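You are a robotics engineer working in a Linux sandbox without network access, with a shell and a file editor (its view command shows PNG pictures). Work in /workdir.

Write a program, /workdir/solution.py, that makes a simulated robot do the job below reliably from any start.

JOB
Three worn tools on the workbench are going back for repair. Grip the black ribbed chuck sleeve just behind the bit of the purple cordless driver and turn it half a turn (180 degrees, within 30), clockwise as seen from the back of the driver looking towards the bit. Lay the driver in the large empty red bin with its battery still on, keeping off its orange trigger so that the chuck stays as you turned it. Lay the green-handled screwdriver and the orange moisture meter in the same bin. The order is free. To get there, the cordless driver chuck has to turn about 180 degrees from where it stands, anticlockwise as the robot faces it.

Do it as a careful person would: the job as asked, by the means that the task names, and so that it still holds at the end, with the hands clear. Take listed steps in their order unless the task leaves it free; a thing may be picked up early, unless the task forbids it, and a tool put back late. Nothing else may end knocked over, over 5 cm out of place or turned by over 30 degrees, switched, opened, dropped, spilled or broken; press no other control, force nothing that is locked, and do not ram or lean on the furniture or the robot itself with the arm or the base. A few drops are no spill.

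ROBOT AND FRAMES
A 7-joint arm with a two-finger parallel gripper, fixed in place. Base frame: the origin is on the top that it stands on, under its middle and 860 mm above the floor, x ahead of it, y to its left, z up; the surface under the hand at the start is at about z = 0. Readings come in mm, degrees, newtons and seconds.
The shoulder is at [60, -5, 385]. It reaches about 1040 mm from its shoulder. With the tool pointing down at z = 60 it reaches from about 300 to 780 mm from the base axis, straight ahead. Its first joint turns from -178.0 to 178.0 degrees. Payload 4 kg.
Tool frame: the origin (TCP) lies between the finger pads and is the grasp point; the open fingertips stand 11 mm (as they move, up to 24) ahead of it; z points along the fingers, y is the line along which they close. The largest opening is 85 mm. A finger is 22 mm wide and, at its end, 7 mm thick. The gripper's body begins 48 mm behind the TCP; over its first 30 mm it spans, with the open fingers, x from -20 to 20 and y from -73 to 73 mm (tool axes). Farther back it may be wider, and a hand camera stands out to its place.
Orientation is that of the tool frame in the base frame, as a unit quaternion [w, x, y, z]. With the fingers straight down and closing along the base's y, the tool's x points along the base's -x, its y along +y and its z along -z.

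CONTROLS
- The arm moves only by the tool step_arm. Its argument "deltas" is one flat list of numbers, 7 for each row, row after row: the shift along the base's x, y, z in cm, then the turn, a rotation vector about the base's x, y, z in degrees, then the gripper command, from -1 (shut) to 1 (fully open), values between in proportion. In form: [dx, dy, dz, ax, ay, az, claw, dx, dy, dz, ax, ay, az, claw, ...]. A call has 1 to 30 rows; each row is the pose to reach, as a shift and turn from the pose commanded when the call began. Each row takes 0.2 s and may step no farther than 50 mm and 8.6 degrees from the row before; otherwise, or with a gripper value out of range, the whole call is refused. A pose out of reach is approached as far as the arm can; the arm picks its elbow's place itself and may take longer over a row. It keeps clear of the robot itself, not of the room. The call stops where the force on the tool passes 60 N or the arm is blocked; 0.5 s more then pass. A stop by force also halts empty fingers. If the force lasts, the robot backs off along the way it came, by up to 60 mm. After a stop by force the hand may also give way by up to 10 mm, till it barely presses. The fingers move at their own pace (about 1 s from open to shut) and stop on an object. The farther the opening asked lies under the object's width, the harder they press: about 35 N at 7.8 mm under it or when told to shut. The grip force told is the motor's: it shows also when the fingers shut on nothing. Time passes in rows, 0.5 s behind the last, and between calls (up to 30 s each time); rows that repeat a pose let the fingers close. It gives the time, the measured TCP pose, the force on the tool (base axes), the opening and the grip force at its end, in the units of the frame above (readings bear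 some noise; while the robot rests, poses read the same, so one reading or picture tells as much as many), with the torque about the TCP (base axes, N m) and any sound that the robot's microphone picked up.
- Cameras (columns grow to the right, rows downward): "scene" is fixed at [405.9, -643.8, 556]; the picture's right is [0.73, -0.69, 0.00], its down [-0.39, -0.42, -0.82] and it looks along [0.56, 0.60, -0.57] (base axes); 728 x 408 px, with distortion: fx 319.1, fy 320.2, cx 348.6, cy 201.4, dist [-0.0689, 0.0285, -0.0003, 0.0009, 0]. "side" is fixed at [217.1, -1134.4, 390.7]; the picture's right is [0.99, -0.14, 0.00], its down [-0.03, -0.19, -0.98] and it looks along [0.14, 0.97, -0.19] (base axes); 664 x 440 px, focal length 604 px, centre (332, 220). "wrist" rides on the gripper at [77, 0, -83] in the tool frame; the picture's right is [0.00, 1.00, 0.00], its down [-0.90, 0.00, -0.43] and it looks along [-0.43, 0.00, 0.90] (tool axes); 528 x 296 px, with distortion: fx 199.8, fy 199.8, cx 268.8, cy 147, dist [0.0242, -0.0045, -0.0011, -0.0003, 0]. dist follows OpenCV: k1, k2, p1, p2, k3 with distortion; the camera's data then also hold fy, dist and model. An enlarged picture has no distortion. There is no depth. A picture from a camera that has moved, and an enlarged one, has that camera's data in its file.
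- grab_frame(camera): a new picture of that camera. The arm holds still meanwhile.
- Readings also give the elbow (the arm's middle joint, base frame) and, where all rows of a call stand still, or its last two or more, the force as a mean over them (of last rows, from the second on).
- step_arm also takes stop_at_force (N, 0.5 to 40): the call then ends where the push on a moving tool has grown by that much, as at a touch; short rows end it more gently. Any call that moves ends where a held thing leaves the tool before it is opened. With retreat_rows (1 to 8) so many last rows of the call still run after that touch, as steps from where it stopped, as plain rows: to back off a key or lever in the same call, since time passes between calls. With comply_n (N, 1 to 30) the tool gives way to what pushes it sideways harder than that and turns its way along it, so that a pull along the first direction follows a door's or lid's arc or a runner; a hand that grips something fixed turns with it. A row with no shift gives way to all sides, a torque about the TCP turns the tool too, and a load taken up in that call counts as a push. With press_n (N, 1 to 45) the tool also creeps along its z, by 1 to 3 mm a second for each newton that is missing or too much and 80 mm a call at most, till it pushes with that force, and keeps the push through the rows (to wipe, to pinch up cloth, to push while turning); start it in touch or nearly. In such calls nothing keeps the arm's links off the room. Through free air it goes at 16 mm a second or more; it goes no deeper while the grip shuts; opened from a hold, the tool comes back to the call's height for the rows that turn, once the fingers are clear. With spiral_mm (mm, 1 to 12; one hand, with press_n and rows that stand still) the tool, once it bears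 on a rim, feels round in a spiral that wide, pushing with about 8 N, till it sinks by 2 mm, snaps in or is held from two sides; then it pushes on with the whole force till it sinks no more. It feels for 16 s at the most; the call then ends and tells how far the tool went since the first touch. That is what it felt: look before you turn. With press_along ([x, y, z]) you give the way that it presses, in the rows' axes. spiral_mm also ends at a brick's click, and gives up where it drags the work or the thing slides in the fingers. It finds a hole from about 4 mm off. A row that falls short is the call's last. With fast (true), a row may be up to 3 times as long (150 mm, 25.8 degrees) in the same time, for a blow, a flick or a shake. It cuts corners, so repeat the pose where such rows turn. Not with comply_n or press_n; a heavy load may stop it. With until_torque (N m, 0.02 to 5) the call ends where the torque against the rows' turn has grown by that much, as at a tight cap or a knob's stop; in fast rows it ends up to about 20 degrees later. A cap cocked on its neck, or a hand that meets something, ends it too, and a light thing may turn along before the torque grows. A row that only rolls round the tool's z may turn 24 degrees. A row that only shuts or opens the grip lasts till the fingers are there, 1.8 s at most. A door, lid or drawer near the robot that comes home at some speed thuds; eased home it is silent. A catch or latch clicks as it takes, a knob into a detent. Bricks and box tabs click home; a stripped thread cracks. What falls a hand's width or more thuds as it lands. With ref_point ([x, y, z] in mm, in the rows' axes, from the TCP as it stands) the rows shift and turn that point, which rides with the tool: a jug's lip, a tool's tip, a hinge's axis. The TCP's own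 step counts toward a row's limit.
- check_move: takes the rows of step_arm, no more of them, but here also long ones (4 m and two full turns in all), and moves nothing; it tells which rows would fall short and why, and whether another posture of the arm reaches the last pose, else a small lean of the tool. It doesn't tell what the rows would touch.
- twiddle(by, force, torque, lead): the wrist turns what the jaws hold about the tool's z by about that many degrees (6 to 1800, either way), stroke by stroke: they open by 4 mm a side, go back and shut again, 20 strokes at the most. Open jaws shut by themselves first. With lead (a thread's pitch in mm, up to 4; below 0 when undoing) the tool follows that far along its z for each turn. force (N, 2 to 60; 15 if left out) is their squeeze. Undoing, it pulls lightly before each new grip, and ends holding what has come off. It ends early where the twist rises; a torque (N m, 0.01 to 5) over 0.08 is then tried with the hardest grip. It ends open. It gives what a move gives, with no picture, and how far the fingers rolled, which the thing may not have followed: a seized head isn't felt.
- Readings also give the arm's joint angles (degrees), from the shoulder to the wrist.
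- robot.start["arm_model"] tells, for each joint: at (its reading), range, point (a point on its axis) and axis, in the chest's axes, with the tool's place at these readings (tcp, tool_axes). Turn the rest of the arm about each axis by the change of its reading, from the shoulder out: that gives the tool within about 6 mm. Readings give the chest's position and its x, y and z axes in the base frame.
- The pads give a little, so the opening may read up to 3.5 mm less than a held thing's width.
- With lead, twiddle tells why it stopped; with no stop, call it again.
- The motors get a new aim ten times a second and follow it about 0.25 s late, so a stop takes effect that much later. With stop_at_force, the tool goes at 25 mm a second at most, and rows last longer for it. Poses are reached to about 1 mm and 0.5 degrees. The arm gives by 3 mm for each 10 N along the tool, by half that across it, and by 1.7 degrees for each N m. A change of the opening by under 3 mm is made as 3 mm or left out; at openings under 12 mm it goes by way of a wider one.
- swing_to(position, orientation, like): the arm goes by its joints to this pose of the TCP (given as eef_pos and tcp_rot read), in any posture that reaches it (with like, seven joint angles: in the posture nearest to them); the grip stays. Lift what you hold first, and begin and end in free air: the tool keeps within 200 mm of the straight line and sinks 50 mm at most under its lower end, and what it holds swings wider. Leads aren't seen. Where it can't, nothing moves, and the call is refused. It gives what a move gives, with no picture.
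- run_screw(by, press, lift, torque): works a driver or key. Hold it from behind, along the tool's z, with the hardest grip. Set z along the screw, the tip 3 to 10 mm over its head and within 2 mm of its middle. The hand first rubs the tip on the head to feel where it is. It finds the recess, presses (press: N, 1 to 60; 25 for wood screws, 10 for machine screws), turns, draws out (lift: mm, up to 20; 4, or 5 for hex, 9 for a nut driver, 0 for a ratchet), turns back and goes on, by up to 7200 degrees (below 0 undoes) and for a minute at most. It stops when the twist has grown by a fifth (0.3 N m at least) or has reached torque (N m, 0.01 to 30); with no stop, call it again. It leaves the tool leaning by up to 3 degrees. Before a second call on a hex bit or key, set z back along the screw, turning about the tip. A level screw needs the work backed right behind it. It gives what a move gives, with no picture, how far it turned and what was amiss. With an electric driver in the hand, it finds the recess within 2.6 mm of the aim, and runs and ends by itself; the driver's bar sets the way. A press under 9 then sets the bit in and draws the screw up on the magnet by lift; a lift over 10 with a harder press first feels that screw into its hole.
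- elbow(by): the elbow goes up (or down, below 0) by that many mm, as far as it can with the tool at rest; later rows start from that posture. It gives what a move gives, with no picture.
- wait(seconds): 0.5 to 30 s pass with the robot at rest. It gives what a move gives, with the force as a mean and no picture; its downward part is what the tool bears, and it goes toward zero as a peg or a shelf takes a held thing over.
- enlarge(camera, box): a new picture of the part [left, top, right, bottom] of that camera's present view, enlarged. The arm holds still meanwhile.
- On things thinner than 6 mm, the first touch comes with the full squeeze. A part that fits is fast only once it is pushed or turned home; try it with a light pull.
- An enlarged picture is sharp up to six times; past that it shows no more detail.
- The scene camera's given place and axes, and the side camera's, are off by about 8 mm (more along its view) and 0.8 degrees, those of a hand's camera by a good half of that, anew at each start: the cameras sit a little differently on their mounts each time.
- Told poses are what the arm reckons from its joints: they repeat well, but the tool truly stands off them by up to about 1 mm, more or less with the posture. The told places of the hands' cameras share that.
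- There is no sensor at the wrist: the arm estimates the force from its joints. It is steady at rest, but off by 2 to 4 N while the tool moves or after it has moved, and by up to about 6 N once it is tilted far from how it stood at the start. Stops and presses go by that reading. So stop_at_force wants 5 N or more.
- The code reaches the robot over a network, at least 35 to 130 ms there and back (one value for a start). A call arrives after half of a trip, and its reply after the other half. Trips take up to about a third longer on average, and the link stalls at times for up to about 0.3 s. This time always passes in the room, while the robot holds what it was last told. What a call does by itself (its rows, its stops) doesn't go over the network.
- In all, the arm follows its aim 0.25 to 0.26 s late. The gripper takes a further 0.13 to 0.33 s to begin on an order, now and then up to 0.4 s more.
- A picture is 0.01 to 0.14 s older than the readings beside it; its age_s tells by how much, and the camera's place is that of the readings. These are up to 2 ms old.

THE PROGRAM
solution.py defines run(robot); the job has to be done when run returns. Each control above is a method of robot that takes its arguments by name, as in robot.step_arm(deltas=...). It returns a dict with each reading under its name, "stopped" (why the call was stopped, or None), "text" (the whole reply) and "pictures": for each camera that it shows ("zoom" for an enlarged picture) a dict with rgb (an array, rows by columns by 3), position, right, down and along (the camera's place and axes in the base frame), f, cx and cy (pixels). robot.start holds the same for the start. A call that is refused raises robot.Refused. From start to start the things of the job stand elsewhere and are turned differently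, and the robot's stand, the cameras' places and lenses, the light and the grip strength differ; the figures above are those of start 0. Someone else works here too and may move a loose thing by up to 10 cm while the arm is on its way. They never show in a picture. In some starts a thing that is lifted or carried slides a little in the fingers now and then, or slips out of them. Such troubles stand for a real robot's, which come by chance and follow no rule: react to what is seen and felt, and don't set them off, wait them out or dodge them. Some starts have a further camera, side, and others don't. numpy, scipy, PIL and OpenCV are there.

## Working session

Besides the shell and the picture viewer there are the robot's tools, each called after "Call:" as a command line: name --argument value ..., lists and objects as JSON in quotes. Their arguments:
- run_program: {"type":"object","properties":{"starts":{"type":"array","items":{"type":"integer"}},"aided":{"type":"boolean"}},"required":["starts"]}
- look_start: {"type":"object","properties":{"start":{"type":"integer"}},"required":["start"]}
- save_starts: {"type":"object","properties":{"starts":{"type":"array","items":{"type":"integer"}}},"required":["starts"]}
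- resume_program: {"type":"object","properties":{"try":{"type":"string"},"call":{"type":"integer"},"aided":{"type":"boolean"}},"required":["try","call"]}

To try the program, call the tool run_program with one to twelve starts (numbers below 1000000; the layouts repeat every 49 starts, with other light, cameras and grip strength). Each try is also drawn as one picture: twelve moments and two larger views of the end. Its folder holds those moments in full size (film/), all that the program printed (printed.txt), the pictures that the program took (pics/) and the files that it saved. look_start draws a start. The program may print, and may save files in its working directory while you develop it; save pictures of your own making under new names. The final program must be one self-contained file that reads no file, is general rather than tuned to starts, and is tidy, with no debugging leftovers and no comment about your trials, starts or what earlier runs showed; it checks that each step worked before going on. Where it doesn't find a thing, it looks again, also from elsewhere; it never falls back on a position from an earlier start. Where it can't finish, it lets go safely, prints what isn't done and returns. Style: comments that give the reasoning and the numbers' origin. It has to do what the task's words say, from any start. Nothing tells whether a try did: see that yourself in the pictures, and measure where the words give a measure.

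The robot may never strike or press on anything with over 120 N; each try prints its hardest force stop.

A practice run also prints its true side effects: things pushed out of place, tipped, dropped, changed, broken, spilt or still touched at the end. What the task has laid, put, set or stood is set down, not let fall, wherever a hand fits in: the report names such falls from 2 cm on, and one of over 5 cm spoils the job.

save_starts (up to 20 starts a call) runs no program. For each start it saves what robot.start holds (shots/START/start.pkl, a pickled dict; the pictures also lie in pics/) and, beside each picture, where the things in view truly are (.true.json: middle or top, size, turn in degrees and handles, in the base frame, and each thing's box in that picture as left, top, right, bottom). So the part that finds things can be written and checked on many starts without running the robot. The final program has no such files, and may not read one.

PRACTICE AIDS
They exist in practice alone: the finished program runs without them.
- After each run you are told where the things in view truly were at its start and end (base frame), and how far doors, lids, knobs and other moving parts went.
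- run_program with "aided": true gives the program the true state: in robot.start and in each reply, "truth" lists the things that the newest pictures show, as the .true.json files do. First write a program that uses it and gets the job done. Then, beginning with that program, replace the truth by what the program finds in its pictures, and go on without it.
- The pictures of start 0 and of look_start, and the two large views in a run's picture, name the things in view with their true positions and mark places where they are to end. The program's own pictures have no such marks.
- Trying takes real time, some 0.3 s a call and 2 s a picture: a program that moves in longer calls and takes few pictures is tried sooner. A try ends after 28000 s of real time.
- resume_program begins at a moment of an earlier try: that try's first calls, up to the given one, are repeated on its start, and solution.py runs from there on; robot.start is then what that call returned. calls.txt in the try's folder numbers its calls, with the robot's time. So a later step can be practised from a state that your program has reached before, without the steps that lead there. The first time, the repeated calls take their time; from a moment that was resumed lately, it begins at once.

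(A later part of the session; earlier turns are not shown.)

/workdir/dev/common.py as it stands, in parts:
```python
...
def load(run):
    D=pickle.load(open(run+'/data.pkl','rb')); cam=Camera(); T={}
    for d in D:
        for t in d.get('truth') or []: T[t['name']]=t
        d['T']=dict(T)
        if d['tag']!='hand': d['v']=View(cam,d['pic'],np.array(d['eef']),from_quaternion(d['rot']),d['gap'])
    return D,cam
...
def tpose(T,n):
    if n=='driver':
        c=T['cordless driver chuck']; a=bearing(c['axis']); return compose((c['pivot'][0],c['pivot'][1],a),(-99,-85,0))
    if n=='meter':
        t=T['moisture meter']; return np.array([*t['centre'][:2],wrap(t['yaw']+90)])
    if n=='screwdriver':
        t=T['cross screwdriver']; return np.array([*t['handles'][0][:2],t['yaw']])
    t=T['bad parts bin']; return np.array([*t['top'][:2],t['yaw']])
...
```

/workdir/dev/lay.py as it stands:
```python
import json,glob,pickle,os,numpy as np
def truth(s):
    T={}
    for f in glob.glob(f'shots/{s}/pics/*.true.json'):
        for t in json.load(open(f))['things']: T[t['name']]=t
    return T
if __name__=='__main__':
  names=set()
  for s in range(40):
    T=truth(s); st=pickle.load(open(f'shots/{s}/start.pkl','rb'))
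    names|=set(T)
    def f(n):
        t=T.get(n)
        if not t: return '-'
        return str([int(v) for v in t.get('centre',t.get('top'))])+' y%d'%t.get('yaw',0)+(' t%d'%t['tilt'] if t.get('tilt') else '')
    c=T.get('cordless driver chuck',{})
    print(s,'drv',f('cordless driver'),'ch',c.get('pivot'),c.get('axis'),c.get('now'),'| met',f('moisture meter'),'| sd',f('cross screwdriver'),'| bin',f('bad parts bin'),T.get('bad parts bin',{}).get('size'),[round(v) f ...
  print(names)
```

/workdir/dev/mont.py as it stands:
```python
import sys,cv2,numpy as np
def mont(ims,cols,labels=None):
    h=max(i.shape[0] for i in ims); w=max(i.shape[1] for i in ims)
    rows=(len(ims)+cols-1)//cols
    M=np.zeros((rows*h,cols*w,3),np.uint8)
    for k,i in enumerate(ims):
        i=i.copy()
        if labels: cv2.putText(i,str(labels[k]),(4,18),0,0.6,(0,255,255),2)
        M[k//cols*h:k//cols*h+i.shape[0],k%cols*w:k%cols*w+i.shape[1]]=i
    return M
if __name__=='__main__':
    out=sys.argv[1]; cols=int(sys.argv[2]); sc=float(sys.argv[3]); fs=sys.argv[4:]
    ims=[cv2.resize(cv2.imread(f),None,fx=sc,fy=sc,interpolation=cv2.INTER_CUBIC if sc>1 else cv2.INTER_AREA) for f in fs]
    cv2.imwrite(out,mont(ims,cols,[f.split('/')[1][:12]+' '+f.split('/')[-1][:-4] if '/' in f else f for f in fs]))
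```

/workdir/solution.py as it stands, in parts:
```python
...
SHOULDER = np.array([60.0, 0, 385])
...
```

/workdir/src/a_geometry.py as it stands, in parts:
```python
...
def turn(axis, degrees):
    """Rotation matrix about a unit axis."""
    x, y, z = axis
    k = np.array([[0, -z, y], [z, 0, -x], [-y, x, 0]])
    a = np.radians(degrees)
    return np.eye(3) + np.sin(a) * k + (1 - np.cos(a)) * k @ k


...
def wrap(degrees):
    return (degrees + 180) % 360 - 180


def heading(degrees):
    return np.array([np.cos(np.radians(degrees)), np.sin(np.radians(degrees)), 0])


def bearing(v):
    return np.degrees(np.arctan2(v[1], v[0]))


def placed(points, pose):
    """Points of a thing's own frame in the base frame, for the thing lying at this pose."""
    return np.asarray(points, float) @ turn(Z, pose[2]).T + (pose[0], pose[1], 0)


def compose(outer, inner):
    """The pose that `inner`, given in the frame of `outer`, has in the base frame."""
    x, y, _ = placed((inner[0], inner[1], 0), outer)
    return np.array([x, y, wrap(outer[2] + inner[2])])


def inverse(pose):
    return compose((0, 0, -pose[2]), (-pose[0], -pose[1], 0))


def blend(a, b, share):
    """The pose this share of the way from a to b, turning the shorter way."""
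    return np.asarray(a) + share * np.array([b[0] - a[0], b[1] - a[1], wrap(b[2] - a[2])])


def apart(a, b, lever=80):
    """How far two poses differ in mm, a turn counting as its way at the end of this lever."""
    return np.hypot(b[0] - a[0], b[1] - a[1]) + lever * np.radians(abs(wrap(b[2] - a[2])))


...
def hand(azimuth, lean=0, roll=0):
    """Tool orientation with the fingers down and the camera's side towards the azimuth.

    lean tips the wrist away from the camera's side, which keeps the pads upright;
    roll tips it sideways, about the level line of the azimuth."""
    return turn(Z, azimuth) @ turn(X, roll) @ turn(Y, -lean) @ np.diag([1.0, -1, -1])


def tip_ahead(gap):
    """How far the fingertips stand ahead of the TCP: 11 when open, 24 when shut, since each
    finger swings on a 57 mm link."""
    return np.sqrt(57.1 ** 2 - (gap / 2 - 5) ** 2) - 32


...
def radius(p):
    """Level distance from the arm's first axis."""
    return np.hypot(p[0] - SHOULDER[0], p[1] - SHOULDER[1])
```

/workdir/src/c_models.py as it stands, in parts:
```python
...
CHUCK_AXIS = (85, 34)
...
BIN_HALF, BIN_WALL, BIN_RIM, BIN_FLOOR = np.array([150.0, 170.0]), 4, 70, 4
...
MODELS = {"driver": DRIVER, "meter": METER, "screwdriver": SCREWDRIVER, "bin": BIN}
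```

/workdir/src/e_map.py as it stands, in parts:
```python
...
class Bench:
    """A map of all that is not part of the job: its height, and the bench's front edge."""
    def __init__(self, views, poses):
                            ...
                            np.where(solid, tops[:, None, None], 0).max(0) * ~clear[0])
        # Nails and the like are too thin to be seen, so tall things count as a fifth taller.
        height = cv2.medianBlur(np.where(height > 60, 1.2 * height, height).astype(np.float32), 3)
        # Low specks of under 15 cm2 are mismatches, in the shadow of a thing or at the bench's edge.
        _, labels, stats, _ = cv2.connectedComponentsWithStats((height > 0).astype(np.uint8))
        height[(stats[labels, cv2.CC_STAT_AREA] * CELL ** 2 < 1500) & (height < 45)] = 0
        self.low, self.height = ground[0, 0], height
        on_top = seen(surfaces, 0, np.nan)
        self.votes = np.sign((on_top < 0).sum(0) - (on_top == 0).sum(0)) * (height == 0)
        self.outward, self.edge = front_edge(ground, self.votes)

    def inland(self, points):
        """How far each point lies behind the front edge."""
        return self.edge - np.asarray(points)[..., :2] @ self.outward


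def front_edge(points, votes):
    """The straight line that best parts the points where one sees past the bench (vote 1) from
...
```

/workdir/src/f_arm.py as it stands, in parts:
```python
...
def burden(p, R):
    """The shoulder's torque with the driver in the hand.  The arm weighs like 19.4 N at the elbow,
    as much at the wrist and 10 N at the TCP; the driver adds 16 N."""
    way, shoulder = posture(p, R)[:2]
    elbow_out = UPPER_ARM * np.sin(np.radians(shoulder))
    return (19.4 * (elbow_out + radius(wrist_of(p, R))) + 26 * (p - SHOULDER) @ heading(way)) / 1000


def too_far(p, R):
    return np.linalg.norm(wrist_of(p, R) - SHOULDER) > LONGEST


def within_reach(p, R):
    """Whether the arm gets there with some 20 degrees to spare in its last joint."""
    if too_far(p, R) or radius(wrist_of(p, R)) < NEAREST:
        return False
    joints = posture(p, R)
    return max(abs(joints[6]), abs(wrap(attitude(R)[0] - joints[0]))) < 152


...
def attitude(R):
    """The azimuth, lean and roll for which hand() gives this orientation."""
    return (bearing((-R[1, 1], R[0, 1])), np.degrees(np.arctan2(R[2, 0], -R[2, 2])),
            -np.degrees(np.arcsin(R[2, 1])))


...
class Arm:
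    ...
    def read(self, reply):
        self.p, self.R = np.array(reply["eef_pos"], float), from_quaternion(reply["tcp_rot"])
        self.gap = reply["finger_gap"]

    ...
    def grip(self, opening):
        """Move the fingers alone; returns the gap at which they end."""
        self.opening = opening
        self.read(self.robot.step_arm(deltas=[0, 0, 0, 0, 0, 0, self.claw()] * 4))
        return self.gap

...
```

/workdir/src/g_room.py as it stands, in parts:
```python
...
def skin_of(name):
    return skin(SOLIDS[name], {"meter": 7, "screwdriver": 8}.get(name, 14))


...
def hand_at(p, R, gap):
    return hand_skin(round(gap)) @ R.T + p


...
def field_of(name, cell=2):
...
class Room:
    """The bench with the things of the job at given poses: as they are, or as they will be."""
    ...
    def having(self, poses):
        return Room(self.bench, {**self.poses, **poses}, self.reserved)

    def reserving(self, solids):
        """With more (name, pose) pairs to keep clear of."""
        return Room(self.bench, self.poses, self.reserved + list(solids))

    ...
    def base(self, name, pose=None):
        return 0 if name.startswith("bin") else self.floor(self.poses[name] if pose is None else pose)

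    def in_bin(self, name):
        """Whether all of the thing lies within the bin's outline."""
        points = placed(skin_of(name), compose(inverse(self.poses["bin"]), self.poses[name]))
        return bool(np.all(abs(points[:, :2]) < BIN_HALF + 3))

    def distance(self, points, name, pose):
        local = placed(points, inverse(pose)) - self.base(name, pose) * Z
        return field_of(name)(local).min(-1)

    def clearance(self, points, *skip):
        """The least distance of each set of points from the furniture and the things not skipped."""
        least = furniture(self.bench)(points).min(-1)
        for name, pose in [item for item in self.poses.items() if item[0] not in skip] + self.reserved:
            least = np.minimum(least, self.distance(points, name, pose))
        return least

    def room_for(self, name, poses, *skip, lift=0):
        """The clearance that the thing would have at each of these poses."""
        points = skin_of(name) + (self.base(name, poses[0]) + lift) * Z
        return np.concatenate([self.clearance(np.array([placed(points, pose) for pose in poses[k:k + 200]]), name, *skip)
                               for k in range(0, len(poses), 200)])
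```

View /workdir/dev/m1.png

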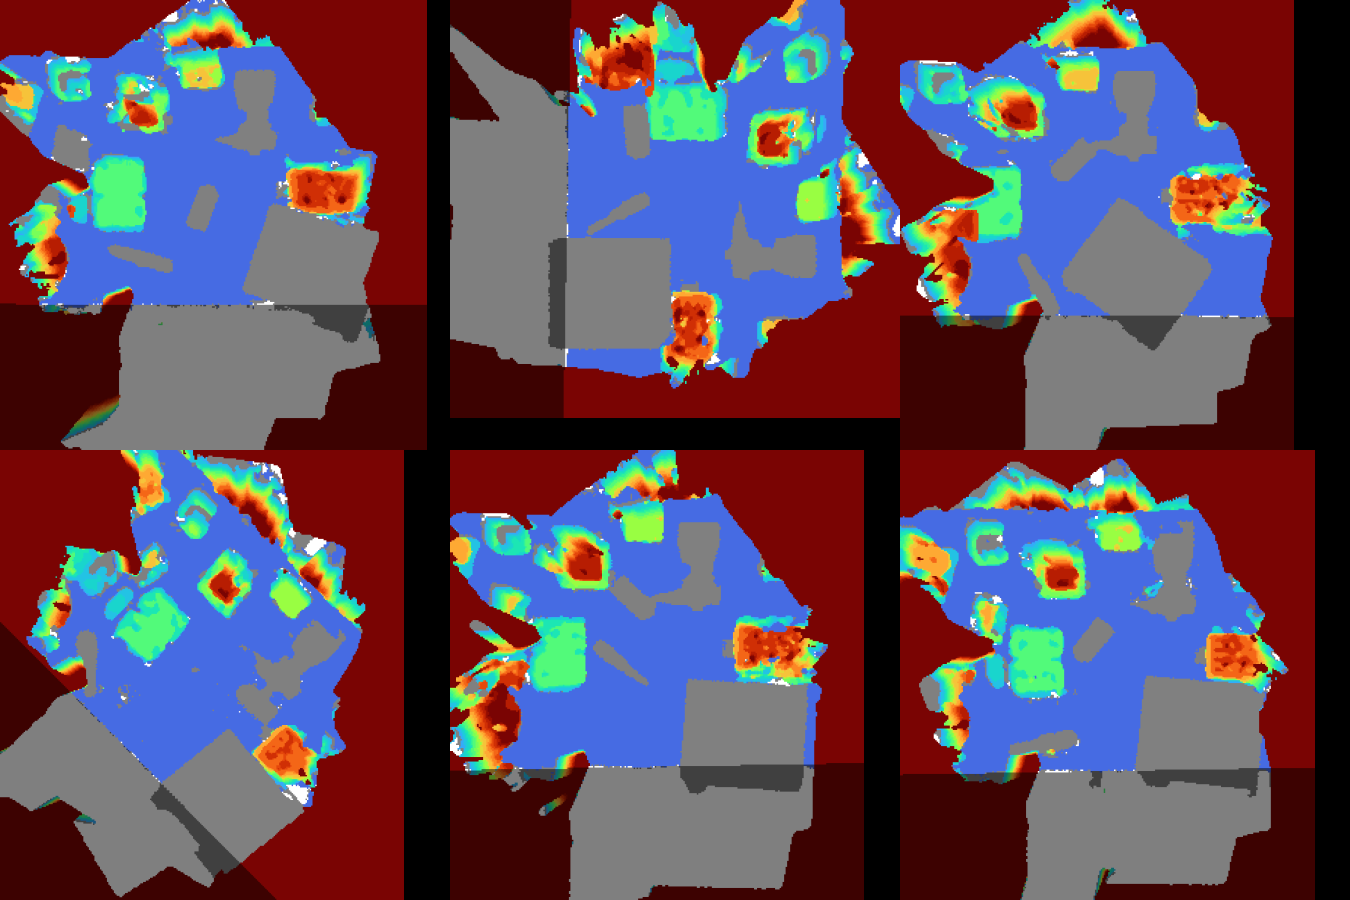

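```bash
cd /workdir && python3 - <<'EOF'
s=open('src/e_map.py').read()
s=s.replace('''        self.votes = np.sign((on_top < 0).sum(0) - (on_top == 0).sum(0)) * (height == 0)
        self.outward, self.edge = front_edge(ground, self.votes)
''','''        past_it = np.sign((on_top < 0).sum(0) - (on_top == 0).sum(0)) * (height == 0)
        self.outward, self.edge = front_edge(ground, past_it)
''')
open('src/e_map.py','w').write(s)
EOF
cat > src/h_plan.py <<'EOF'


# ------------------------------------------------------------------------------------------
# Plans.  A plan's score is its least clearance in mm, less a little for whatever is awkward.
# ------------------------------------------------------------------------------------------

ENOUGH = 25.0       # more clearance than this brings nothing
GOOD = 8.0          # a score that leaves twice the error of a close look
LIGHT = ("screwdriver", "meter")


class Grasp(collections.namedtuple("Grasp", "name spot back azimuth lean width opening hover")):
    """How the hand holds a thing, in the thing's frame.  The TCP stays `back` mm behind `spot`;
    `hover` mm higher the open fingers just clear the thing."""

    def tool(self, pose, base=0, roll=0):
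        """The tool pose for the thing lying at this pose, with the fingertips 3 mm up at least."""
        R = hand(pose[2] + self.azimuth, self.lean, roll)
        p = placed(self.spot, pose) - self.back * R[:, 2]
        lowest = p[2] + R[2, 2] * tip_ahead(self.width) - abs(R[2, :2]) @ (11, self.width / 2 + 7)
        return p + (base + max(0, 3 - lowest)) * Z, R

    def reach(self, pose, base=0):
        """The same, but rolled towards the arm by up to 12 degrees where it is too far otherwise."""
        p, R = self.tool(pose, base)
        inward = -np.sign(R[:, 1] @ (p - SHOULDER))
        for roll in range(1, 13):
            if not too_far(p, R):
                break
            p, R = self.tool(pose, base, inward * roll)
        return p, R

    def thing(self, p, R):
        """The pose of the thing held so, for the tool at this pose."""
        x, y, _ = p + self.back * R[:, 2]
        return compose((x, y, attitude(R)[0] - self.azimuth), (-self.spot[0], -self.spot[1], 0))

    def as_seen(self, pose, p, R):
        """The grasp as it really is, if the thing is at this pose and the tool at that one."""
        x, y, _ = placed(p + self.back * R[:, 2], inverse(pose))
        return self._replace(spot=(x, y, self.spot[2]), azimuth=wrap(attitude(R)[0] - pose[2]))


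def grasps(name, spot, back, line, leans, *sizes):
    """Grasps across a part that runs along `line`, with the camera on either side.  The leans
    count positive where the wrist goes back along that line."""
    return [Grasp(name, spot, back, line + flip, -lean if flip else lean, *sizes)
            for lean in leans for flip in (0, 180)]


# The spots are at the balance points; on the meter a little farther from its upright switch.
# On the driver's handle the pads are 23 mm and more from the trigger.
GRASPS = {
    "screwdriver": grasps("screwdriver", (15, 0, 15), 10, 0, (0, 13, -13, 26, -26, 38, -38), 33, 57, 42),
    "meter": grasps("meter", (8, 0, 15), 10, 0, (0, 13, -13, 26, -26, 38, -38), 56, 78, 36),
    "driver": grasps("driver", (0, -2, 34), 3, 84, (0, 12, -12, 24, -24), 44, 72, 60),
}
CHUCK = (110, *CHUCK_AXIS)       # the middle of the ribbed sleeve
CHUCK_GRASPS = grasps("driver", CHUCK, 8, 0, (0, -10, 10, -20, 20, -30), 39, 57, 50)

# Three ways of lying flat in the bin, side by side, with room for the fingers: found by
# maximising the least gap, in the bin's frame.  Each also serves turned by half a turn.
PACKINGS = [
    {"driver": (-70, 3, 1), "meter": (59, 11, 44), "screwdriver": (47, -109, 55)},
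    {"driver": (-73, 4, 0), "meter": (63, 26, 19), "screwdriver": (93, -47, 225)},
    {"driver": (-73, 4, -1), "meter": (74, -17, 270), "screwdriver": (19, -109, 90)},
    {"driver": (-73, 5, 0), "meter": (76, -93, 41), "screwdriver": (45, -23, 54)},
]
PACKINGS += [{name: compose((0, 0, 180), slot) for name, slot in packing.items()} for packing in PACKINGS]

# Take with `grasp`, slide on the bench to `via`, and (if there is one) carry to `target`.
Move = collections.namedtuple("Move", "score grasp via target")
NO_MOVE = Move(-FAR, None, None, None)


def best_of(moves):
    return max(moves, key=lambda move: move.score, default=NO_MOVE)


def ease(room, grasp, pose, most_roll=0, opening=None):
    """The score of the hand being at the thing, were that at this pose."""
    p, R = grasp.reach(pose, room.base(grasp.name, pose))
    roll = abs(attitude(R)[2])
    if roll > most_roll + 0.5 or not within_reach(p, R):
        return -FAR
    clear = room.clearance(hand_at(p, R, opening or grasp.opening), grasp.name)
    return min(clear, ENOUGH) - 0.1 * abs(grasp.lean) - 0.8 * roll


def shifts(pose, most, step, turns=(0,)):
    """Poses on a grid around this one, the nearest first."""
    line = np.arange(-(most // step), most // step + 1) * step
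    grid = np.array([s for s in itertools.product(line, line, turns) if np.hypot(*s[:2]) <= most], float)
    return pose + grid[np.argsort(np.linalg.norm(grid, axis=1), kind="stable")]


def slide_scores(room, name, ends, *skip):
    """For each end pose, the least clearance on the straight way there.  The start may be tight
    through no fault of the way, so the way only has to widen from it, by 1 mm in 5."""
    pose, least = room.poses[name], np.full(len(ends), ENOUGH)
    tight = max(ENOUGH - room.room_for(name, [pose], *skip)[0], 0)
    lengths = np.array([apart(pose, end) for end in ends])
    for share in np.linspace(1, 0, 7, endpoint=False):
        clear = room.room_for(name, [blend(pose, end, share) for end in ends], *skip)
        least = np.minimum(least, clear + np.maximum(tight - 0.2 * share * lengths, 0))
    return least


def ways_out(room, name):
    """Poses to which the thing can be slid to be lifted there, with their scores, best first.
    The driver has to come nearer; a light thing only out from under the driver's bit."""
    pose = room.poses[name]
    if name == "driver":
        ends = shifts(pose, 160, 20, range(-60, 61, 15))
        ends = np.array([pose] + [end for end in ends if min(radius(pose), 560) - 30 < radius(end) < 645])
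        ends = ends[(room.room_for(name, ends) > 0) | (np.arange(len(ends)) == 0)]
    else:
        ends = shifts(pose, 100, 20)

    def headroom(poses):
        lifted = np.min([room.room_for(name, poses, lift=lift) for lift in (10, 20, 30)], 0)
        return np.where(lifted < room.room_for(name, poses) - 3, np.minimum(lifted - 10, ENOUGH), ENOUGH)

    if name != "driver" and headroom([pose])[0] > GOOD:
        return [(ENOUGH, pose)]
    ends = ends[room.bench.inland(ends) >= min(60, room.bench.inland(pose))]
    scores = slide_scores(room, name, ends) - [0.02 * apart(pose, end) for end in ends]
    if name != "driver":
        scores = np.minimum(scores, headroom(ends))
    return [(scores[k], ends[k]) for k in np.argsort(-scores, kind="stable")]


def plan_carry(room, name, targets, most_burden=MOST_BURDEN, ways=None):
    """The best way of taking the thing from where it lies to one of these poses."""
    def bearable(grasp, pose):
        return name != "driver" or burden(*grasp.tool(pose)) <= most_burden

    best, ways = NO_MOVE, ways or ways_out(room, name)
    for grasp in GRASPS[name]:
        for target in targets:
            if not bearable(grasp, target):
                continue
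            # In the bin the fingers open by just 7 mm a side, and their place is known better.
            laying = ease(room, grasp, target, opening=grasp.width + 14) + 4
            taking = ease(room, grasp, room.poses[name], 12) if laying > best.score else -FAR
            for sliding, via in ways:
                if min(laying, taking, sliding) <= best.score:
                    break
                if bearable(grasp, via):
                    score = min(laying, taking, sliding, ease(room, grasp, via, 12, grasp.width))
                    best = best_of([best, Move(score, grasp, via, target)])
    return best


def slots_for(name, bin_pose, packing):
    """Where the thing may lie in the bin; the meter fits either way round."""
    slot = compose(bin_pose, packing[name])
    return [slot, compose(slot, (4, 0, 180))] if name == "meter" else [slot]


def rolled(grasp, pose, degrees):
    """The tool pose on the chuck, rolled clockwise about its axis as seen from the back."""
    about, middle = turn(heading(pose[2]), degrees), placed(CHUCK, pose)
    p, R = grasp.tool(pose)
    return middle + about @ (p - middle), about @ R


def plan_strokes(room):
    """A grasp of the chuck and the range (low, high) of roll that is free for it.  Beyond 30
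    degrees the open fingers' knuckles would come near the bench and the trigger."""
    pose, best = room.poses["driver"], (-FAR, None, None)
    for grasp in CHUCK_GRASPS:
        free = {}
        for degrees in range(-30, 31, 10):
            p, R = rolled(grasp, pose, degrees)
            free[degrees] = room.clearance(hand_at(p, R, grasp.opening), "driver") if within_reach(p, R) else -FAR
        for low, high in itertools.product(range(-30, 1, 10), range(0, 31, 10)):
            if high - low >= 30:
                clear = min(ENOUGH, *(value for degrees, value in free.items() if low <= degrees <= high))
                score = clear - 0.2 * abs(grasp.lean) - 0.25 * (60 - high + low)
                best = max(best, (score, grasp, (low, high)), key=lambda plan: plan[0])
    return best


HANDY = 695     # the farthest that an upright hand gets at the driver's handle with room to spare


def plan_drag(room):
    """Pull the driver by its chuck till the handle is within reach.  It trails like a caster, so
    it keeps its bearing best if it is pulled along the line from its balance point to the chuck."""
    pose, ends, askew = room.poses["driver"], [], []
    for degrees in range(-40, 41, 10):
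        way = heading(pose[2] + bearing(CHUCK) + degrees)
        for length in range(10, 330, 5):
            if radius(pose + length * way) <= HANDY - 10:
                ends.append(pose + length * way)
                askew.append(0.2 * abs(degrees))
                break
    if not ends:
        return NO_MOVE
    scores = slide_scores(room, "driver", np.array(ends)) - askew
    end = ends[np.argmax(scores)]
    return best_of(Move(min(max(scores), ease(room, grasp, pose, 8), ease(room, grasp, end)), grasp, end, None)
                   for grasp in CHUCK_GRASPS)


def plan_bin_slide(room, end):
    """A grip on one of the bin's walls for sliding it to this pose.  The bin keeps its bearing
    best if the way runs through the grip and the middle of its weight (3 N, the driver 16 N)."""
    pose = room.poses["bin"]
    inside = {name: compose(inverse(pose), room.poses[name]) for name in GRASPS if room.in_bin(name)}
    middle = inside["driver"][:2] * 16 / 22 if "driver" in inside else np.zeros(2)
    way = heading(bearing(end - pose) - pose[2])
    after = room.having({"bin": end, **{name: compose(end, place) for name, place in inside.items()}})
    moves = []
    for side in range(4):
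        out, across = heading(90 * side), heading(90 * side + 90)
        wall, half = BIN_HALF[side % 2] - BIN_WALL / 2, BIN_HALF[1 - side % 2] - 30
        for along in np.linspace(-half, half, 13):
            spot = wall * out + along * across + (BIN_RIM - 8) * Z
            offset = abs(np.cross(way, spot - (*middle, 0))[2])
            for grasp in grasps("bin", tuple(spot), 14, 90 * side + 90, (0, 15, -15), BIN_WALL, 30, 34):
                score = ease(room, grasp, pose, 12)
                if score > -FAR:
                    score = min(score, ease(after, grasp, end, 12))
                    moves.append(Move(score - offset * (0.2 if "driver" in inside else 0.1), grasp, end, None))
    return best_of(moves)


def corridor(room, end):
    """The bin's outline along its way to this pose."""
    return [("bin's outline", blend(room.poses["bin"], end, share)) for share in np.linspace(0, 1, 7)]


def in_the_way(room, end):
    """The light things that the bin would touch on its way here, or leave no room to grip."""
    names = []
    for name in LIGHT:
        points = placed(skin_of(name), room.poses[name])
        gaps = [room.distance(points, *solid) for solid in corridor(room, end)]
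        there = room.having({"bin": end})
        if apart(room.poses["bin"], end) > 1 and not room.in_bin(name) and (
                min(gaps) < min(gaps[0] - 2, 15)
                or gaps[-1] < 50 and max(ease(there, grasp, room.poses[name], 12) for grasp in GRASPS[name]) < 12):
            names.append(name)
    return names


def packed(room, packing, *names):
    """The room with these things in their slots."""
    return room.having({name: compose(room.poses["bin"], packing[name]) for name in names})


def plan_parking(room, name, bin_end, packing):
    """Put a light thing on bare bench, out of the bin's way, where it is easy to take to its slot."""
    aside = room.reserving(corridor(room, bin_end))
    later = packed(room.having({"bin": bin_end}), packing, *LIGHT[:LIGHT.index(name)])
    slots = slots_for(name, bin_end, packing)
    spots = [spot for spot in shifts(room.poses[name], 420, 30, range(-180, 180, 30))
             if 260 < radius(spot) < 690 and room.bench.inland(spot) > 60]
    spots = np.array([spot for spot in spots if room.bench.inland(placed(skin_of(name)[::20], spot)).min() > 25])
    clear = np.minimum(aside.room_for(name, spots), 45)
    best, ways = NO_MOVE, ways_out(room, name)
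    for k in np.argsort([0.02 * apart(room.poses[name], spot) for spot in spots] - clear)[:80]:
        move = plan_carry(aside, name, [spots[k]], ways=ways) if False else plan_carry(room, name, [spots[k]], ways=ways)
        onward = plan_carry(later.having({name: spots[k]}), name, slots, ways=[(ENOUGH, spots[k])])
        best = best_of([best, move._replace(score=min(move.score, onward.score, clear[k] - 15))])
        if best.score > GOOD + 2:
            break
    return best


def plan_driver(room, slot, most_burden):
    """The score of all that is left to do with the driver, with the light things in the bin."""
    drag = plan_drag(room) if radius(room.poses["driver"]) > HANDY else Move(ENOUGH, None, room.poses["driver"], None)
    if drag.via is None:
        return -FAR
    room = room.having({"driver": drag.via})
    return min(drag.score, plan_strokes(room)[0], plan_carry(room, "driver", [slot], most_burden).score)


def plan_work_place(room, packings, most_burden):
    """Where the bin has to stand while it is filled, and how it is to be packed.

    The shoulder cannot hold the driver as far out as the bin mostly stands, so the bin is pulled
    in by as little as serves, and pushed back afterwards."""
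    pose, bench = room.poses["bin"], room.bench
    skip = [name for name in GRASPS if name in LIGHT or room.in_bin(name)]
    ends = np.array([pose] + [end for end in shifts(pose, 400, 14)[1:]
                              if 480 < radius(end) < 690 and 110 < bench.inland(end) < 230])
    merit = slide_scores(room, "bin", ends, *skip) - 0.02 * np.linalg.norm(ends - pose, axis=1)
    merit -= 0.03 * bench.inland(ends) + [3 * len(in_the_way(room, end)) for end in ends]
    merit[0] += 5
    options = []
    for packing in packings:
        def serves(end):
            slots = {name: compose(end, slot) for name, slot in packing.items()}
            return (min(bench.inland(slot) for slot in slots.values()) > 25 and radius(slots["driver"]) < 650
                    and all(any(within_reach(*grasp.tool(slot)) for grasp in GRASPS[name][:6])
                            for name, slot in slots.items())
                    and any(burden(*grasp.tool(slots["driver"])) < most_burden - 0.4 for grasp in GRASPS["driver"]))

        serving = (k for k in np.argsort(-merit) if serves(ends[k]))
        options += [(merit[k], ends[k], packing) for k in itertools.islice(serving, 0, 13, 6)]
    best = -np.inf, None, None
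    for worth, end, packing in sorted(options, key=lambda option: -option[0]):
        if worth + 2 * GOOD < best[0]:
            break
        there, scores = room.having({"bin": end}), []
        for name in LIGHT:
            if not room.in_bin(name):
                direct = plan_carry(there, name, slots_for(name, end, packing)).score
                scores.append(GOOD if name in in_the_way(room, end) else max(direct, GOOD - 5))
            there = packed(there, packing, name)
        if worth + min(scores + [2 * GOOD]) > best[0]:
            scores.append(plan_driver(there, compose(end, packing["driver"]), most_burden - 0.4))
            best = max(best, (worth + min(scores + [2 * GOOD]), end, packing), key=lambda plan: plan[0])
    return best
EOF
cat > dev/t2.py <<'EOF'
exec(open('dev/common.py').read())
for s,k in [(7,2),(10,0),(37,3),(33,1)]:
    d,poses=pickle.load(open(f'dev/bench{s}.pkl','rb')); n,lab,st,_=cv2.connectedComponentsWithStats((d['height']>0).astype(np.uint8))
    for i in range(1,n):
        x,y,w,h,a=st[i]
        if a<5000: print(s,'x',round(d['low'][0]+x*5-50*k),round(d['low'][0]+(x+w-1)*5-50*k),'y',round(d['low'][1]+y*5),round(d['low'][1]+(y+h-1)*5),'h',np.percentile(d['height'][lab==i],[50,100]))
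for G in list(GRASPS.values())+[CHUCK_GRASPS]:
    for g in G:
        p,R=g.tool((0,0,0)); f=field_of(g.name)
        print(g.name,g.azimuth,g.lean,p,[round(float(f(hand_at(p,R,o)).min())) for o in (g.opening,g.width+14)],'hover',round(float(f(hand_at(p+g.hover*Z,R,g.opening)).min())),hand_at(p+g.hover*Z,R,g.opening)[:,2].min().round())
EOF
python3 dev/t2.py
```

```text
7 x 314 324 y -219 -214 h [46. 52.]
7 x 924 929 y 376 381 h [46. 46.]
7 x 189 194 y 446 451 h [46. 46.]
7 x 139 349 y 441 646 h [ 52.  134.4]
7 x -231 -86 y 471 676 h [ 84. 390.]
7 x -231 419 y 551 896 h [390. 390.]
10 x -70 350 y 426 681 h [ 46.  141.6]
10 x 340 525 y 591 711 h [ 58.  134.4]
37 x 413 413 y -226 -216 h [46. 46.]
37 x 218 243 y -96 -81 h [76.8 98.4]
37 x 88 283 y 99 344 h [46. 52.]
37 x 128 348 y 434 634 h [ 52.  141.6]
37 x 553 613 y 444 489 h [22. 40.]
37 x -57 83 y 549 699 h [34. 46.]
33 x 100 355 y 435 645 h [ 58.  141.6]
screwdriver 0 0 [15.    0.   26.93] [11, 9] hover 60 49.0
screwdriver 180 0 [15.    0.   26.93] [11, 9] hover 60 49.0
screwdriver 0 13 [12.75  0.   28.79] [11, 9] hover 60 49.0
screwdriver 180 -13 [12.75  0.   28.79] [11, 9] hover 60 49.0
screwdriver 0 -13 [17.25  0.   28.79] [11, 7] hover 60 49.0
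screwdriver 180 13 [17.25 -0.   28.79] [13, 9] hover 60 49.0
screwdriver 0 26 [10.62  0.   29.33] [11, 9] hover 60 48.0
screwdriver 180 -26 [10.62  0.   29.33] [11, 9] hover 60 48.0
screwdriver 0 -26 [19.38  0.   29.33] [11, 7] hover 60 48.0
screwdriver 180 26 [19.38 -0.   29.33] [11, 7] hover 60 48.0
screwdriver 0 38 [ 8.84  0.   28.63] [11, 7] hover 60 48.0
screwdriver 180 -38 [ 8.84  0.   28.63] [13, 7] hover 60 48.0
screwdriver 0 -38 [21.16  0.   28.63] [11, 7] hover 60 48.0
screwdriver 180 38 [21.16 -0.   28.63] [11, 7] hover 60 48.0
meter 0 0 [ 8.  0. 25.] [11, 7] hover 49 47.0
meter 180 0 [ 8.  0. 25.] [11, 7] hover 49 47.0
meter 0 13 [ 5.75  0.   25.22] [11, 7] hover 49 45.0
meter 180 -13 [ 5.75  0.   25.22] [11, 7] hover 47 45.0
meter 0 -13 [10.25  0.   25.22] [11, 7] hover 47 45.0
meter 180 13 [10.25 -0.   25.22] [11, 7] hover 47 45.0
meter 0 26 [ 3.62  0.   26.03] [11, 7] hover 49 45.0
meter 180 -26 [ 3.62  0.   26.03] [11, 7] hover 47 45.0
meter 0 -26 [12.38  0.   26.03] [11, 7] hover 49 45.0
meter 180 26 [12.38 -0.   26.03] [11, 7] hover 49 45.0
meter 0 38 [ 1.84  0.   25.74] [-7, -7] hover 45 44.0
meter 180 -38 [ 1.84  0.   25.74] [-7, -7] hover 45 44.0
meter 0 -38 [14.16  0.   25.74] [11, 7] hover 53 44.0
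meter 180 38 [14.16 -0.   25.74] [11, 7] hover 53 44.0
driver 84 0 [ 0. -2. 37.] [13, 7] hover 60 81.0
driver 264 0 [ 0. -2. 37.] [13, 7] hover 60 81.0
driver 84 12 [-0.07 -2.62 36.93] [11, 7] hover 60 79.0
driver 264 -12 [-0.07 -2.62 36.93] [11, 7] hover 60 79.0
driver 84 -12 [ 0.07 -1.38 36.93] [13, 6] hover 60 79.0
driver 264 12 [ 0.07 -1.38 36.93] [13, 6] hover 60 79.0
driver 84 24 [-0.13 -3.21 36.74] [3, 3] hover 60 78.0
driver 264 -24 [-0.13 -3.21 36.74] [3, 3] hover 60 78.0
driver 84 -24 [ 0.13 -0.79 36.74] [13, 6] hover 60 78.0
driver 264 24 [ 0.13 -0.79 36.74] [13, 6] hover 60 78.0
driver 0 0 [110.  85.  42.] [11, 9] hover 60 72.0
driver 180 0 [110.  85.  42.] [11, 9] hover 60 72.0
driver 0 -10 [111.39  85.    41.88] [11, 9] hover 60 70.0
driver 180 10 [111.39  85.    41.88] [11, 9] hover 60 70.0
driver 0 10 [108.61  85.    41.88] [10, 8] hover 60 70.0
driver 180 -10 [108.61  85.    41.88] [10, 8] hover 60 70.0
driver 0 -20 [112.74  85.    41.52] [11, 9] hover 60 69.0
driver 180 20 [112.74  85.    41.52] [10, 9] hover 60 69.0
driver 0 20 [107.26  85.    41.52] [11, 9] hover 57 69.0
driver 180 -20 [107.26  85.    41.52] [11, 9] hover 57 69.0
driver 0 -30 [114.    85.    40.93] [10, 8] hover 60 68.0
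driver 180 30 [114.    85.    40.93] [10, 8] hover 60 68.0
```

```bash
cd /workdir && python3 - <<'EOF'
s=open('src/h_plan.py').read()
s=s.replace('''grasps("meter", (8, 0, 15), 10, 0, (0, 13, -13, 26, -26, 38, -38), 56, 78, 36),''','''grasps("meter", (8, 0, 15), 10, 0, (0, 13, -13, 25, -26, -38), 56, 78, 36)
    + grasps("meter", (24, 0, 15), 10, 0, (35,), 56, 78, 36),''')
s=s.replace('(0, 12, -12, 24, -24), 44','(0, 12, -12, 19, -24), 44')
s=s.replace('plan_carry(aside, name, [spots[k]], ways=ways) if False else ','')
open('src/h_plan.py','w').write(s)
EOF
cat > dev/sim.py <<'EOF'
exec(open('dev/common.py').read())
from lay import truth
def world(s):
    T=truth(s); poses={n:tpose(T,n) for n in MODELS}
    rot=wrap(poses['driver'][2]-180); h=placed((*poses['driver'][:2],0),(0,0,-rot)); dx=round((h[0]-649)/50)*50
    b=Bench.__new__(Bench); b.low=np.array([-500.,-1300,0]); y,x=np.mgrid[:520,:360]; g=np.dstack([x*5.,y*5.,x*0.])+b.low
    q=placed(g,(0,0,-rot)); u,v=q[...,0]-dx,q[...,1]; H=np.zeros(u.shape)
    for x0,x1,y0,y1,hh in [(95,280,105,340,46),(140,350,435,640,70),(210,330,455,550,135),(345,520,590,700,80),(708,990,165,325,125),(-900,2000,680,2000,390)]:
        H[(u>=x0)&(u<=x1)&(v>=y0)&(v<=y1)]=hh
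    H[np.hypot(g[...,0]-30,g[...,1])<110]=390
    b.height=H; b.outward=heading(rot-90)[:2]; b.edge=150
    return Room(b,poses),rot,dx
def picture(room,rot,extra=(),hands=(),text='',s=0.36):
    im=np.full((int(920*s),int(1200*s),3),255,np.uint8)
    def px(P): P=placed(P,(0,0,-rot)); return np.c_[(P[:,0]+0)*s,(680-P[:,1])*s].astype(np.int32)
    y,x=np.mgrid[:im.shape[0],:im.shape[1]]; g=placed(np.dstack([x/s,680-y/s,x*0]),(0,0,rot)); b=room.bench
    c=np.clip(((g-b.low)/5+.5).astype(int),0,None); h=b.height[np.minimum(c[...,1],b.height.shape[0]-1),np.minimum(c[...,0],b.height.shape[1]-1)]
    im[b.inland(g)<0]=(255,230,200); im[h>0]=np.clip(210-h[h>0],60,255)[:,None]
    C={'bin':(0,0,255),'driver':(160,0,130),'meter':(0,140,255),'screwdriver':(0,150,0)}
    for n,p in extra:
        for _,part in MODELS[n]: cv2.polylines(im,[cv2.convexHull(px(placed(part,p)))],True,C[n])
    for n,p in room.poses.items():
        for _,part in MODELS[n]:
            if n=='bin': cv2.polylines(im,[cv2.convexHull(px(placed(part,p)))],True,C[n],2)
            else: cv2.fillConvexPoly(im,cv2.convexHull(px(placed(part,p))),C[n])
    cv2.putText(im,text,(3,14),0,.5,(0,0,0),1); return im
def chain(s):
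    room,rot,dx=world(s); first=room; t0=time.time(); out=[]; extra=[]; home=room.poses['bin']
    sc,W,pk=plan_work_place(room,PACKINGS,MOST_BURDEN); t1=time.time()
    if W is None: print(s,'NO W'); return picture(room,rot,text=str(s))
    out.append('W%.0f pk%d d%.0f in%.0f'%(sc,[i for i,p in enumerate(PACKINGS) if p is pk][0],apart(W,home),room.bench.inland(W)))
    def note(tag,m):
        out.append('%s %.0f'%(tag,m.score)+('' if m.grasp is None or not m.grasp.lean else 'L%d'%m.grasp.lean)+(' s%.0f'%apart(room.poses[m.grasp.name],m.via) if m.grasp and m.target is not None and apart(room.poses[m.grasp.name],m.via)>1 else '')+('!!' if m.score<GOOD-3 else ''))
    def park(n):
        nonlocal room
        m=plan_parking(room,n,W,pk); note('park '+n[0],m)
        if m.grasp: room=room.having({n:m.target}); extra.append((n,m.target))
    for n in in_the_way(room,W): park(n)
    if apart(W,home)>1:
        m=plan_bin_slide(room,W); note('pull',m); room=room.having({'bin':W}); extra.append(('bin',W))
    for n in LIGHT:
        m=plan_carry(room,n,slots_for(n,W,pk))
        if m.score<GOOD-5: park(n); m=plan_carry(room,n,slots_for(n,W,pk))
        note(n[0],m)
        if m.grasp: room=room.having({n:m.target}); extra.append((n,m.target))
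    if radius(room.poses['driver'])>HANDY:
        m=plan_drag(room); note('drag',m); room=room.having({'driver':m.via})
    a,g,r=plan_strokes(room); out.append('turn %.0f %s'%(a,'' if r==(-30,30) else r))
    m=plan_carry(room,'driver',slots_for('driver',W,pk)); note('drv',m)
    if m.grasp: room=room.having({'driver':m.target}); extra+=[('driver',m.via),('driver',m.target)]
    if apart(W,home)>1: note('push',plan_bin_slide(room,home))
    print(s,'k%d'%(dx/50),'%.0f/%.0fs'%(t1-t0,time.time()-t1),' | '.join(out),flush=True)
    return picture(first,rot,extra,text=str(s))
if __name__=='__main__':
    S=[int(a) for a in sys.argv[2:]]; cv2.imwrite(sys.argv[1],mont([chain(s) for s in S],4))
EOF
(timeout 560 python3 dev/sim.py dev/m1.png 0 1 2 3 4 5 6 7 > dev/o1.txt 2>&1 & timeout 560 python3 dev/sim.py dev/m2.png 10 24 33 35 37 39 16 25 > dev/o2.txt 2>&1; wait); cat dev/o1.txt dev/o2.txt
```

```text
0 k0 3/1s W34 pk5 d115 in116 | pull 24 | s 22L-13 | m 15 | drag 23 | turn 25  | drv 15 s108 | push 18
1 k2 2/4s W21 pk0 d183 in110 | pull 25 | s 4L-26!! | park m 1!! | m 19 | drag 25 | turn 25  | drv 17L24 s126 | push 19
2 k0 2/1s W35 pk5 d50 in120 | pull 25 | s 22L26 | m 21 | drag 23 | turn 25  | drv 15 s108 | push 15
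3 k1 2/1s W26 pk5 d56 in110 | park m 11L-38 | pull 24 | s 22L-13 | m 21 | drag 23 | turn 25  | drv 15 s184 | push 11
4 k2 2/2s W19 pk0 d198 in122 | park s 22 | park m 19 | pull 25 | s 22L-13 | m 19 | drag 23 | turn 25  | drv 17L24 s119 | push 24
5 k2 3/2s W24 pk4 d99 in124 | park s 24 | pull 25 | s 24L-13 | m 19 s40 | drag 23 | turn 25  | drv 17L24 s106 | push 22
6 k0 1/1s W36 pk1 d20 in112 | pull 25 | s 16L-13 | m 21 s20 | drag 23 | turn 25  | drv 15 s108 | push 12
7 k2 2/2s W22 pk4 d240 in111 | park m 19 | pull 25 | s 24L13 | m 19 | drag 23 | turn 25  | drv 17L24 s119 | push 23
10 k0 2/0s W41 pk0 d0 in158 | s 25 | m 19 | drag 23 | turn 25  | drv 17 s108
24 k3 2/4s W19 pk4 d298 in111 | pull 20 | s 24L-13 | park m -10L26!! | m 19 | drag 24L-10 | turn 25  | drv 12L24 s197 | push 17
33 k1 3/2s W24 pk0 d140 in114 | park s 24 | pull 24 | s 24L-13 | m 14L13 s45 | drag 23 | turn 25  | drv 17L24 s72 | push 18
35 k3 3/3s W-18 pk5 d267 in121 | park m 21 | pull 19 | park s 8 | s 22L13 | m 21 | drag 17L10 | turn 14 (0, 30) | drv -20L24 s128!! | push 19
37 k3 3/1s W28 pk3 d170 in116 | pull 24 | s 25 | m 12L-13 | drag 24L-10 | turn 25  | drv 9L24 s155 | push 25
39 k3 3/1s W16 pk0 d308 in118 | park m 19 | pull 21 | s 25 | m 19 | drag 24L-10 | turn 25  | drv 12L24 s197 | push 14L15
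16 k1 2/2s W20 pk4 d28 in124 | park s 25 | pull 25 | s 25 | m 16L13 | drag 23 | turn 25  | drv 13L19 s149 | push 18
25 k1 2/0s W41 pk1 d0 in140 | s 15L38 | m 21 s40 | drag 25 | turn 25  | drv 15 s122
```

View /workdir/dev/m2.png

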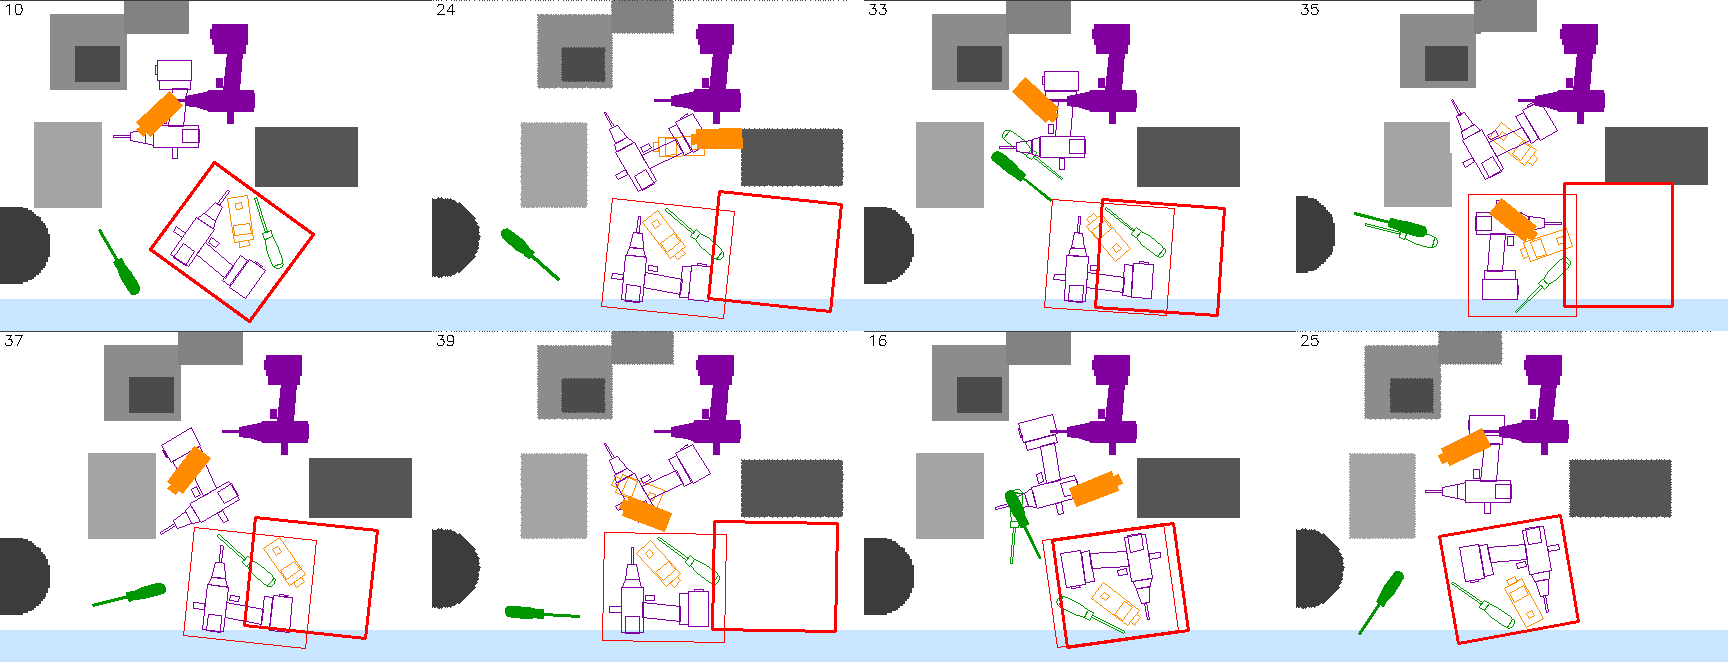

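```bash
cd /workdir && python3 - <<'EOF'
s=open('dev/sim.py').read()
s=s.replace("    H[np.hypot(","""    d,_=pickle.load(open('dev/bench37.pkl','rb')); c=((np.dstack([u+150,v])-d['low'][:2])/5+.5).astype(int)
    real=d['height'][np.clip(c[...,1],0,d['height'].shape[0]-1),np.clip(c[...,0],0,d['height'].shape[1]-1)]
    m=((u>80)&(u<530)&(v>80)&(v<670))|((u>660)&(u<900)&(v>130)&(v<360)); H[m]=real[m]
    H[np.hypot(""")
open('dev/sim.py','w').write(s)
EOF
cat > dev/t3.py <<'EOF'
exec(open('dev/sim.py').read().split("if __name__")[0])
d,_=pickle.load(open('dev/bench37.pkl','rb'))
def row(y,x0,x1): return d['height'][int((y-d['low'][1])/5+.5),int((x0-d['low'][0])/5+.5):int((x1-d['low'][0])/5+.5)].astype(int)
print('blocks x400..450',row(280,400,450),row(170,400,450)); print('board x830..900',row(200,830,900),row(280,830,900))
print('blocks y 305..355',[row(y,380,385)[0] for y in range(305,355,5)],'board y135..190',[row(y,920,925)[0] for y in range(135,190,5)])
room,rot,dx=world(24)
print(room.poses['meter'],radius(room.poses['meter']),[(g.azimuth,g.lean,round(ease(room,g,room.poses['meter'],12))) for g in GRASPS['meter']]); print(ways_out(room,'meter')[:2])
room,rot,dx=world(35)
W=compose((0,0,rot),(700,-38,180)); room=room.having({'bin':W}); room=packed(room,PACKINGS[4],*LIGHT)
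G=np.array([compose((0,0,rot),(x,y,a)) for x in range(450,700,10) for y in range(200,450,10) for a in range(-180,180,10) if 540<np.hypot(x-60,y)<650])
c=room.room_for('driver',G); G=G[c>3]; c=c[c>3]
for g in GRASPS['driver'][::2]:
    ok=np.array([burden(*g.tool(p))<MOST_BURDEN for p in G]); L=np.array([compose((0,0,-rot),p) for p in G[ok]]); cc=c[ok]
    print(g.lean,[(int(a),int(cc[abs(wrap(L[:,2]-a))<1].max())) for a in range(0,360,10) if (abs(wrap(L[:,2]-a))<1).any()])
EOF
python3 dev/t3.py
```

```text
blocks x400..450 [34 34 46 46 46 28  0  0  0  0] [46 46 46 46 46 46  0  0  0  0]
board x830..900 [0 0 0 0 0 0 0 0 0 0 0 0 0 0] [0 0 0 0 0 0 0 0 0 0 0 0 0 0]
blocks y 305..355 [np.int64(46), np.int64(46), np.int64(40), np.int64(40), np.int64(34), np.int64(34), np.int64(22), np.int64(0), np.int64(0), np.int64(0)] board y135..190 [np.int64(0), np.int64(0), np.int64(0), np.int64(0), np.int64(0), np.int64(0), np.int64(84), np.int64(91), np.int64(91), np.int64(91), np.int64(91)]
[ 769. -353.  136.] 792.0164139713268 [(0, 0, -60), (180, 0, -60), (0, 13, -60), (180, -13, -60), (0, -13, -60), (180, 13, -10), (0, 25, -60), (180, -25, -60), (0, -26, -60), (180, 26, -10), (0, -38, -60), (180, 38, -11), (0, 35, -60), (180, -35, -60)]
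[(np.float64(24.6), array([ 769., -373.,  136.])), (np.float64(24.434314575050763), array([ 749., -373.,  136.]))]
0 [(0, 29), (10, 21), (20, 17), (30, 15), (40, 7), (210, 7), (220, 4), (310, 5), (320, 11), (330, 17), (340, 22), (350, 23)]
12 [(0, 31), (10, 22), (20, 17), (30, 15), (40, 4), (210, 7), (220, 8), (280, 7), (290, 12), (300, 19), (310, 32), (320, 32), (330, 35), (340, 35), (350, 30)]
-12 [(0, 11), (10, 11), (20, 17), (30, 15), (40, 13), (50, 7), (60, 11), (70, 17), (80, 17), (90, 22), (100, 17), (110, 13), (120, 7)]
19 [(0, 31), (10, 29), (20, 17), (30, 15), (220, 8), (230, 4), (270, 7), (280, 17), (290, 22), (300, 34), (310, 37), (320, 37), (330, 45), (340, 43), (350, 33)]
-24 [(20, 11), (30, 15), (40, 15), (50, 17), (60, 27), (70, 27), (80, 32), (90, 40), (100, 34), (110, 35), (120, 34), (130, 18), (140, 11), (150, 4)]
```

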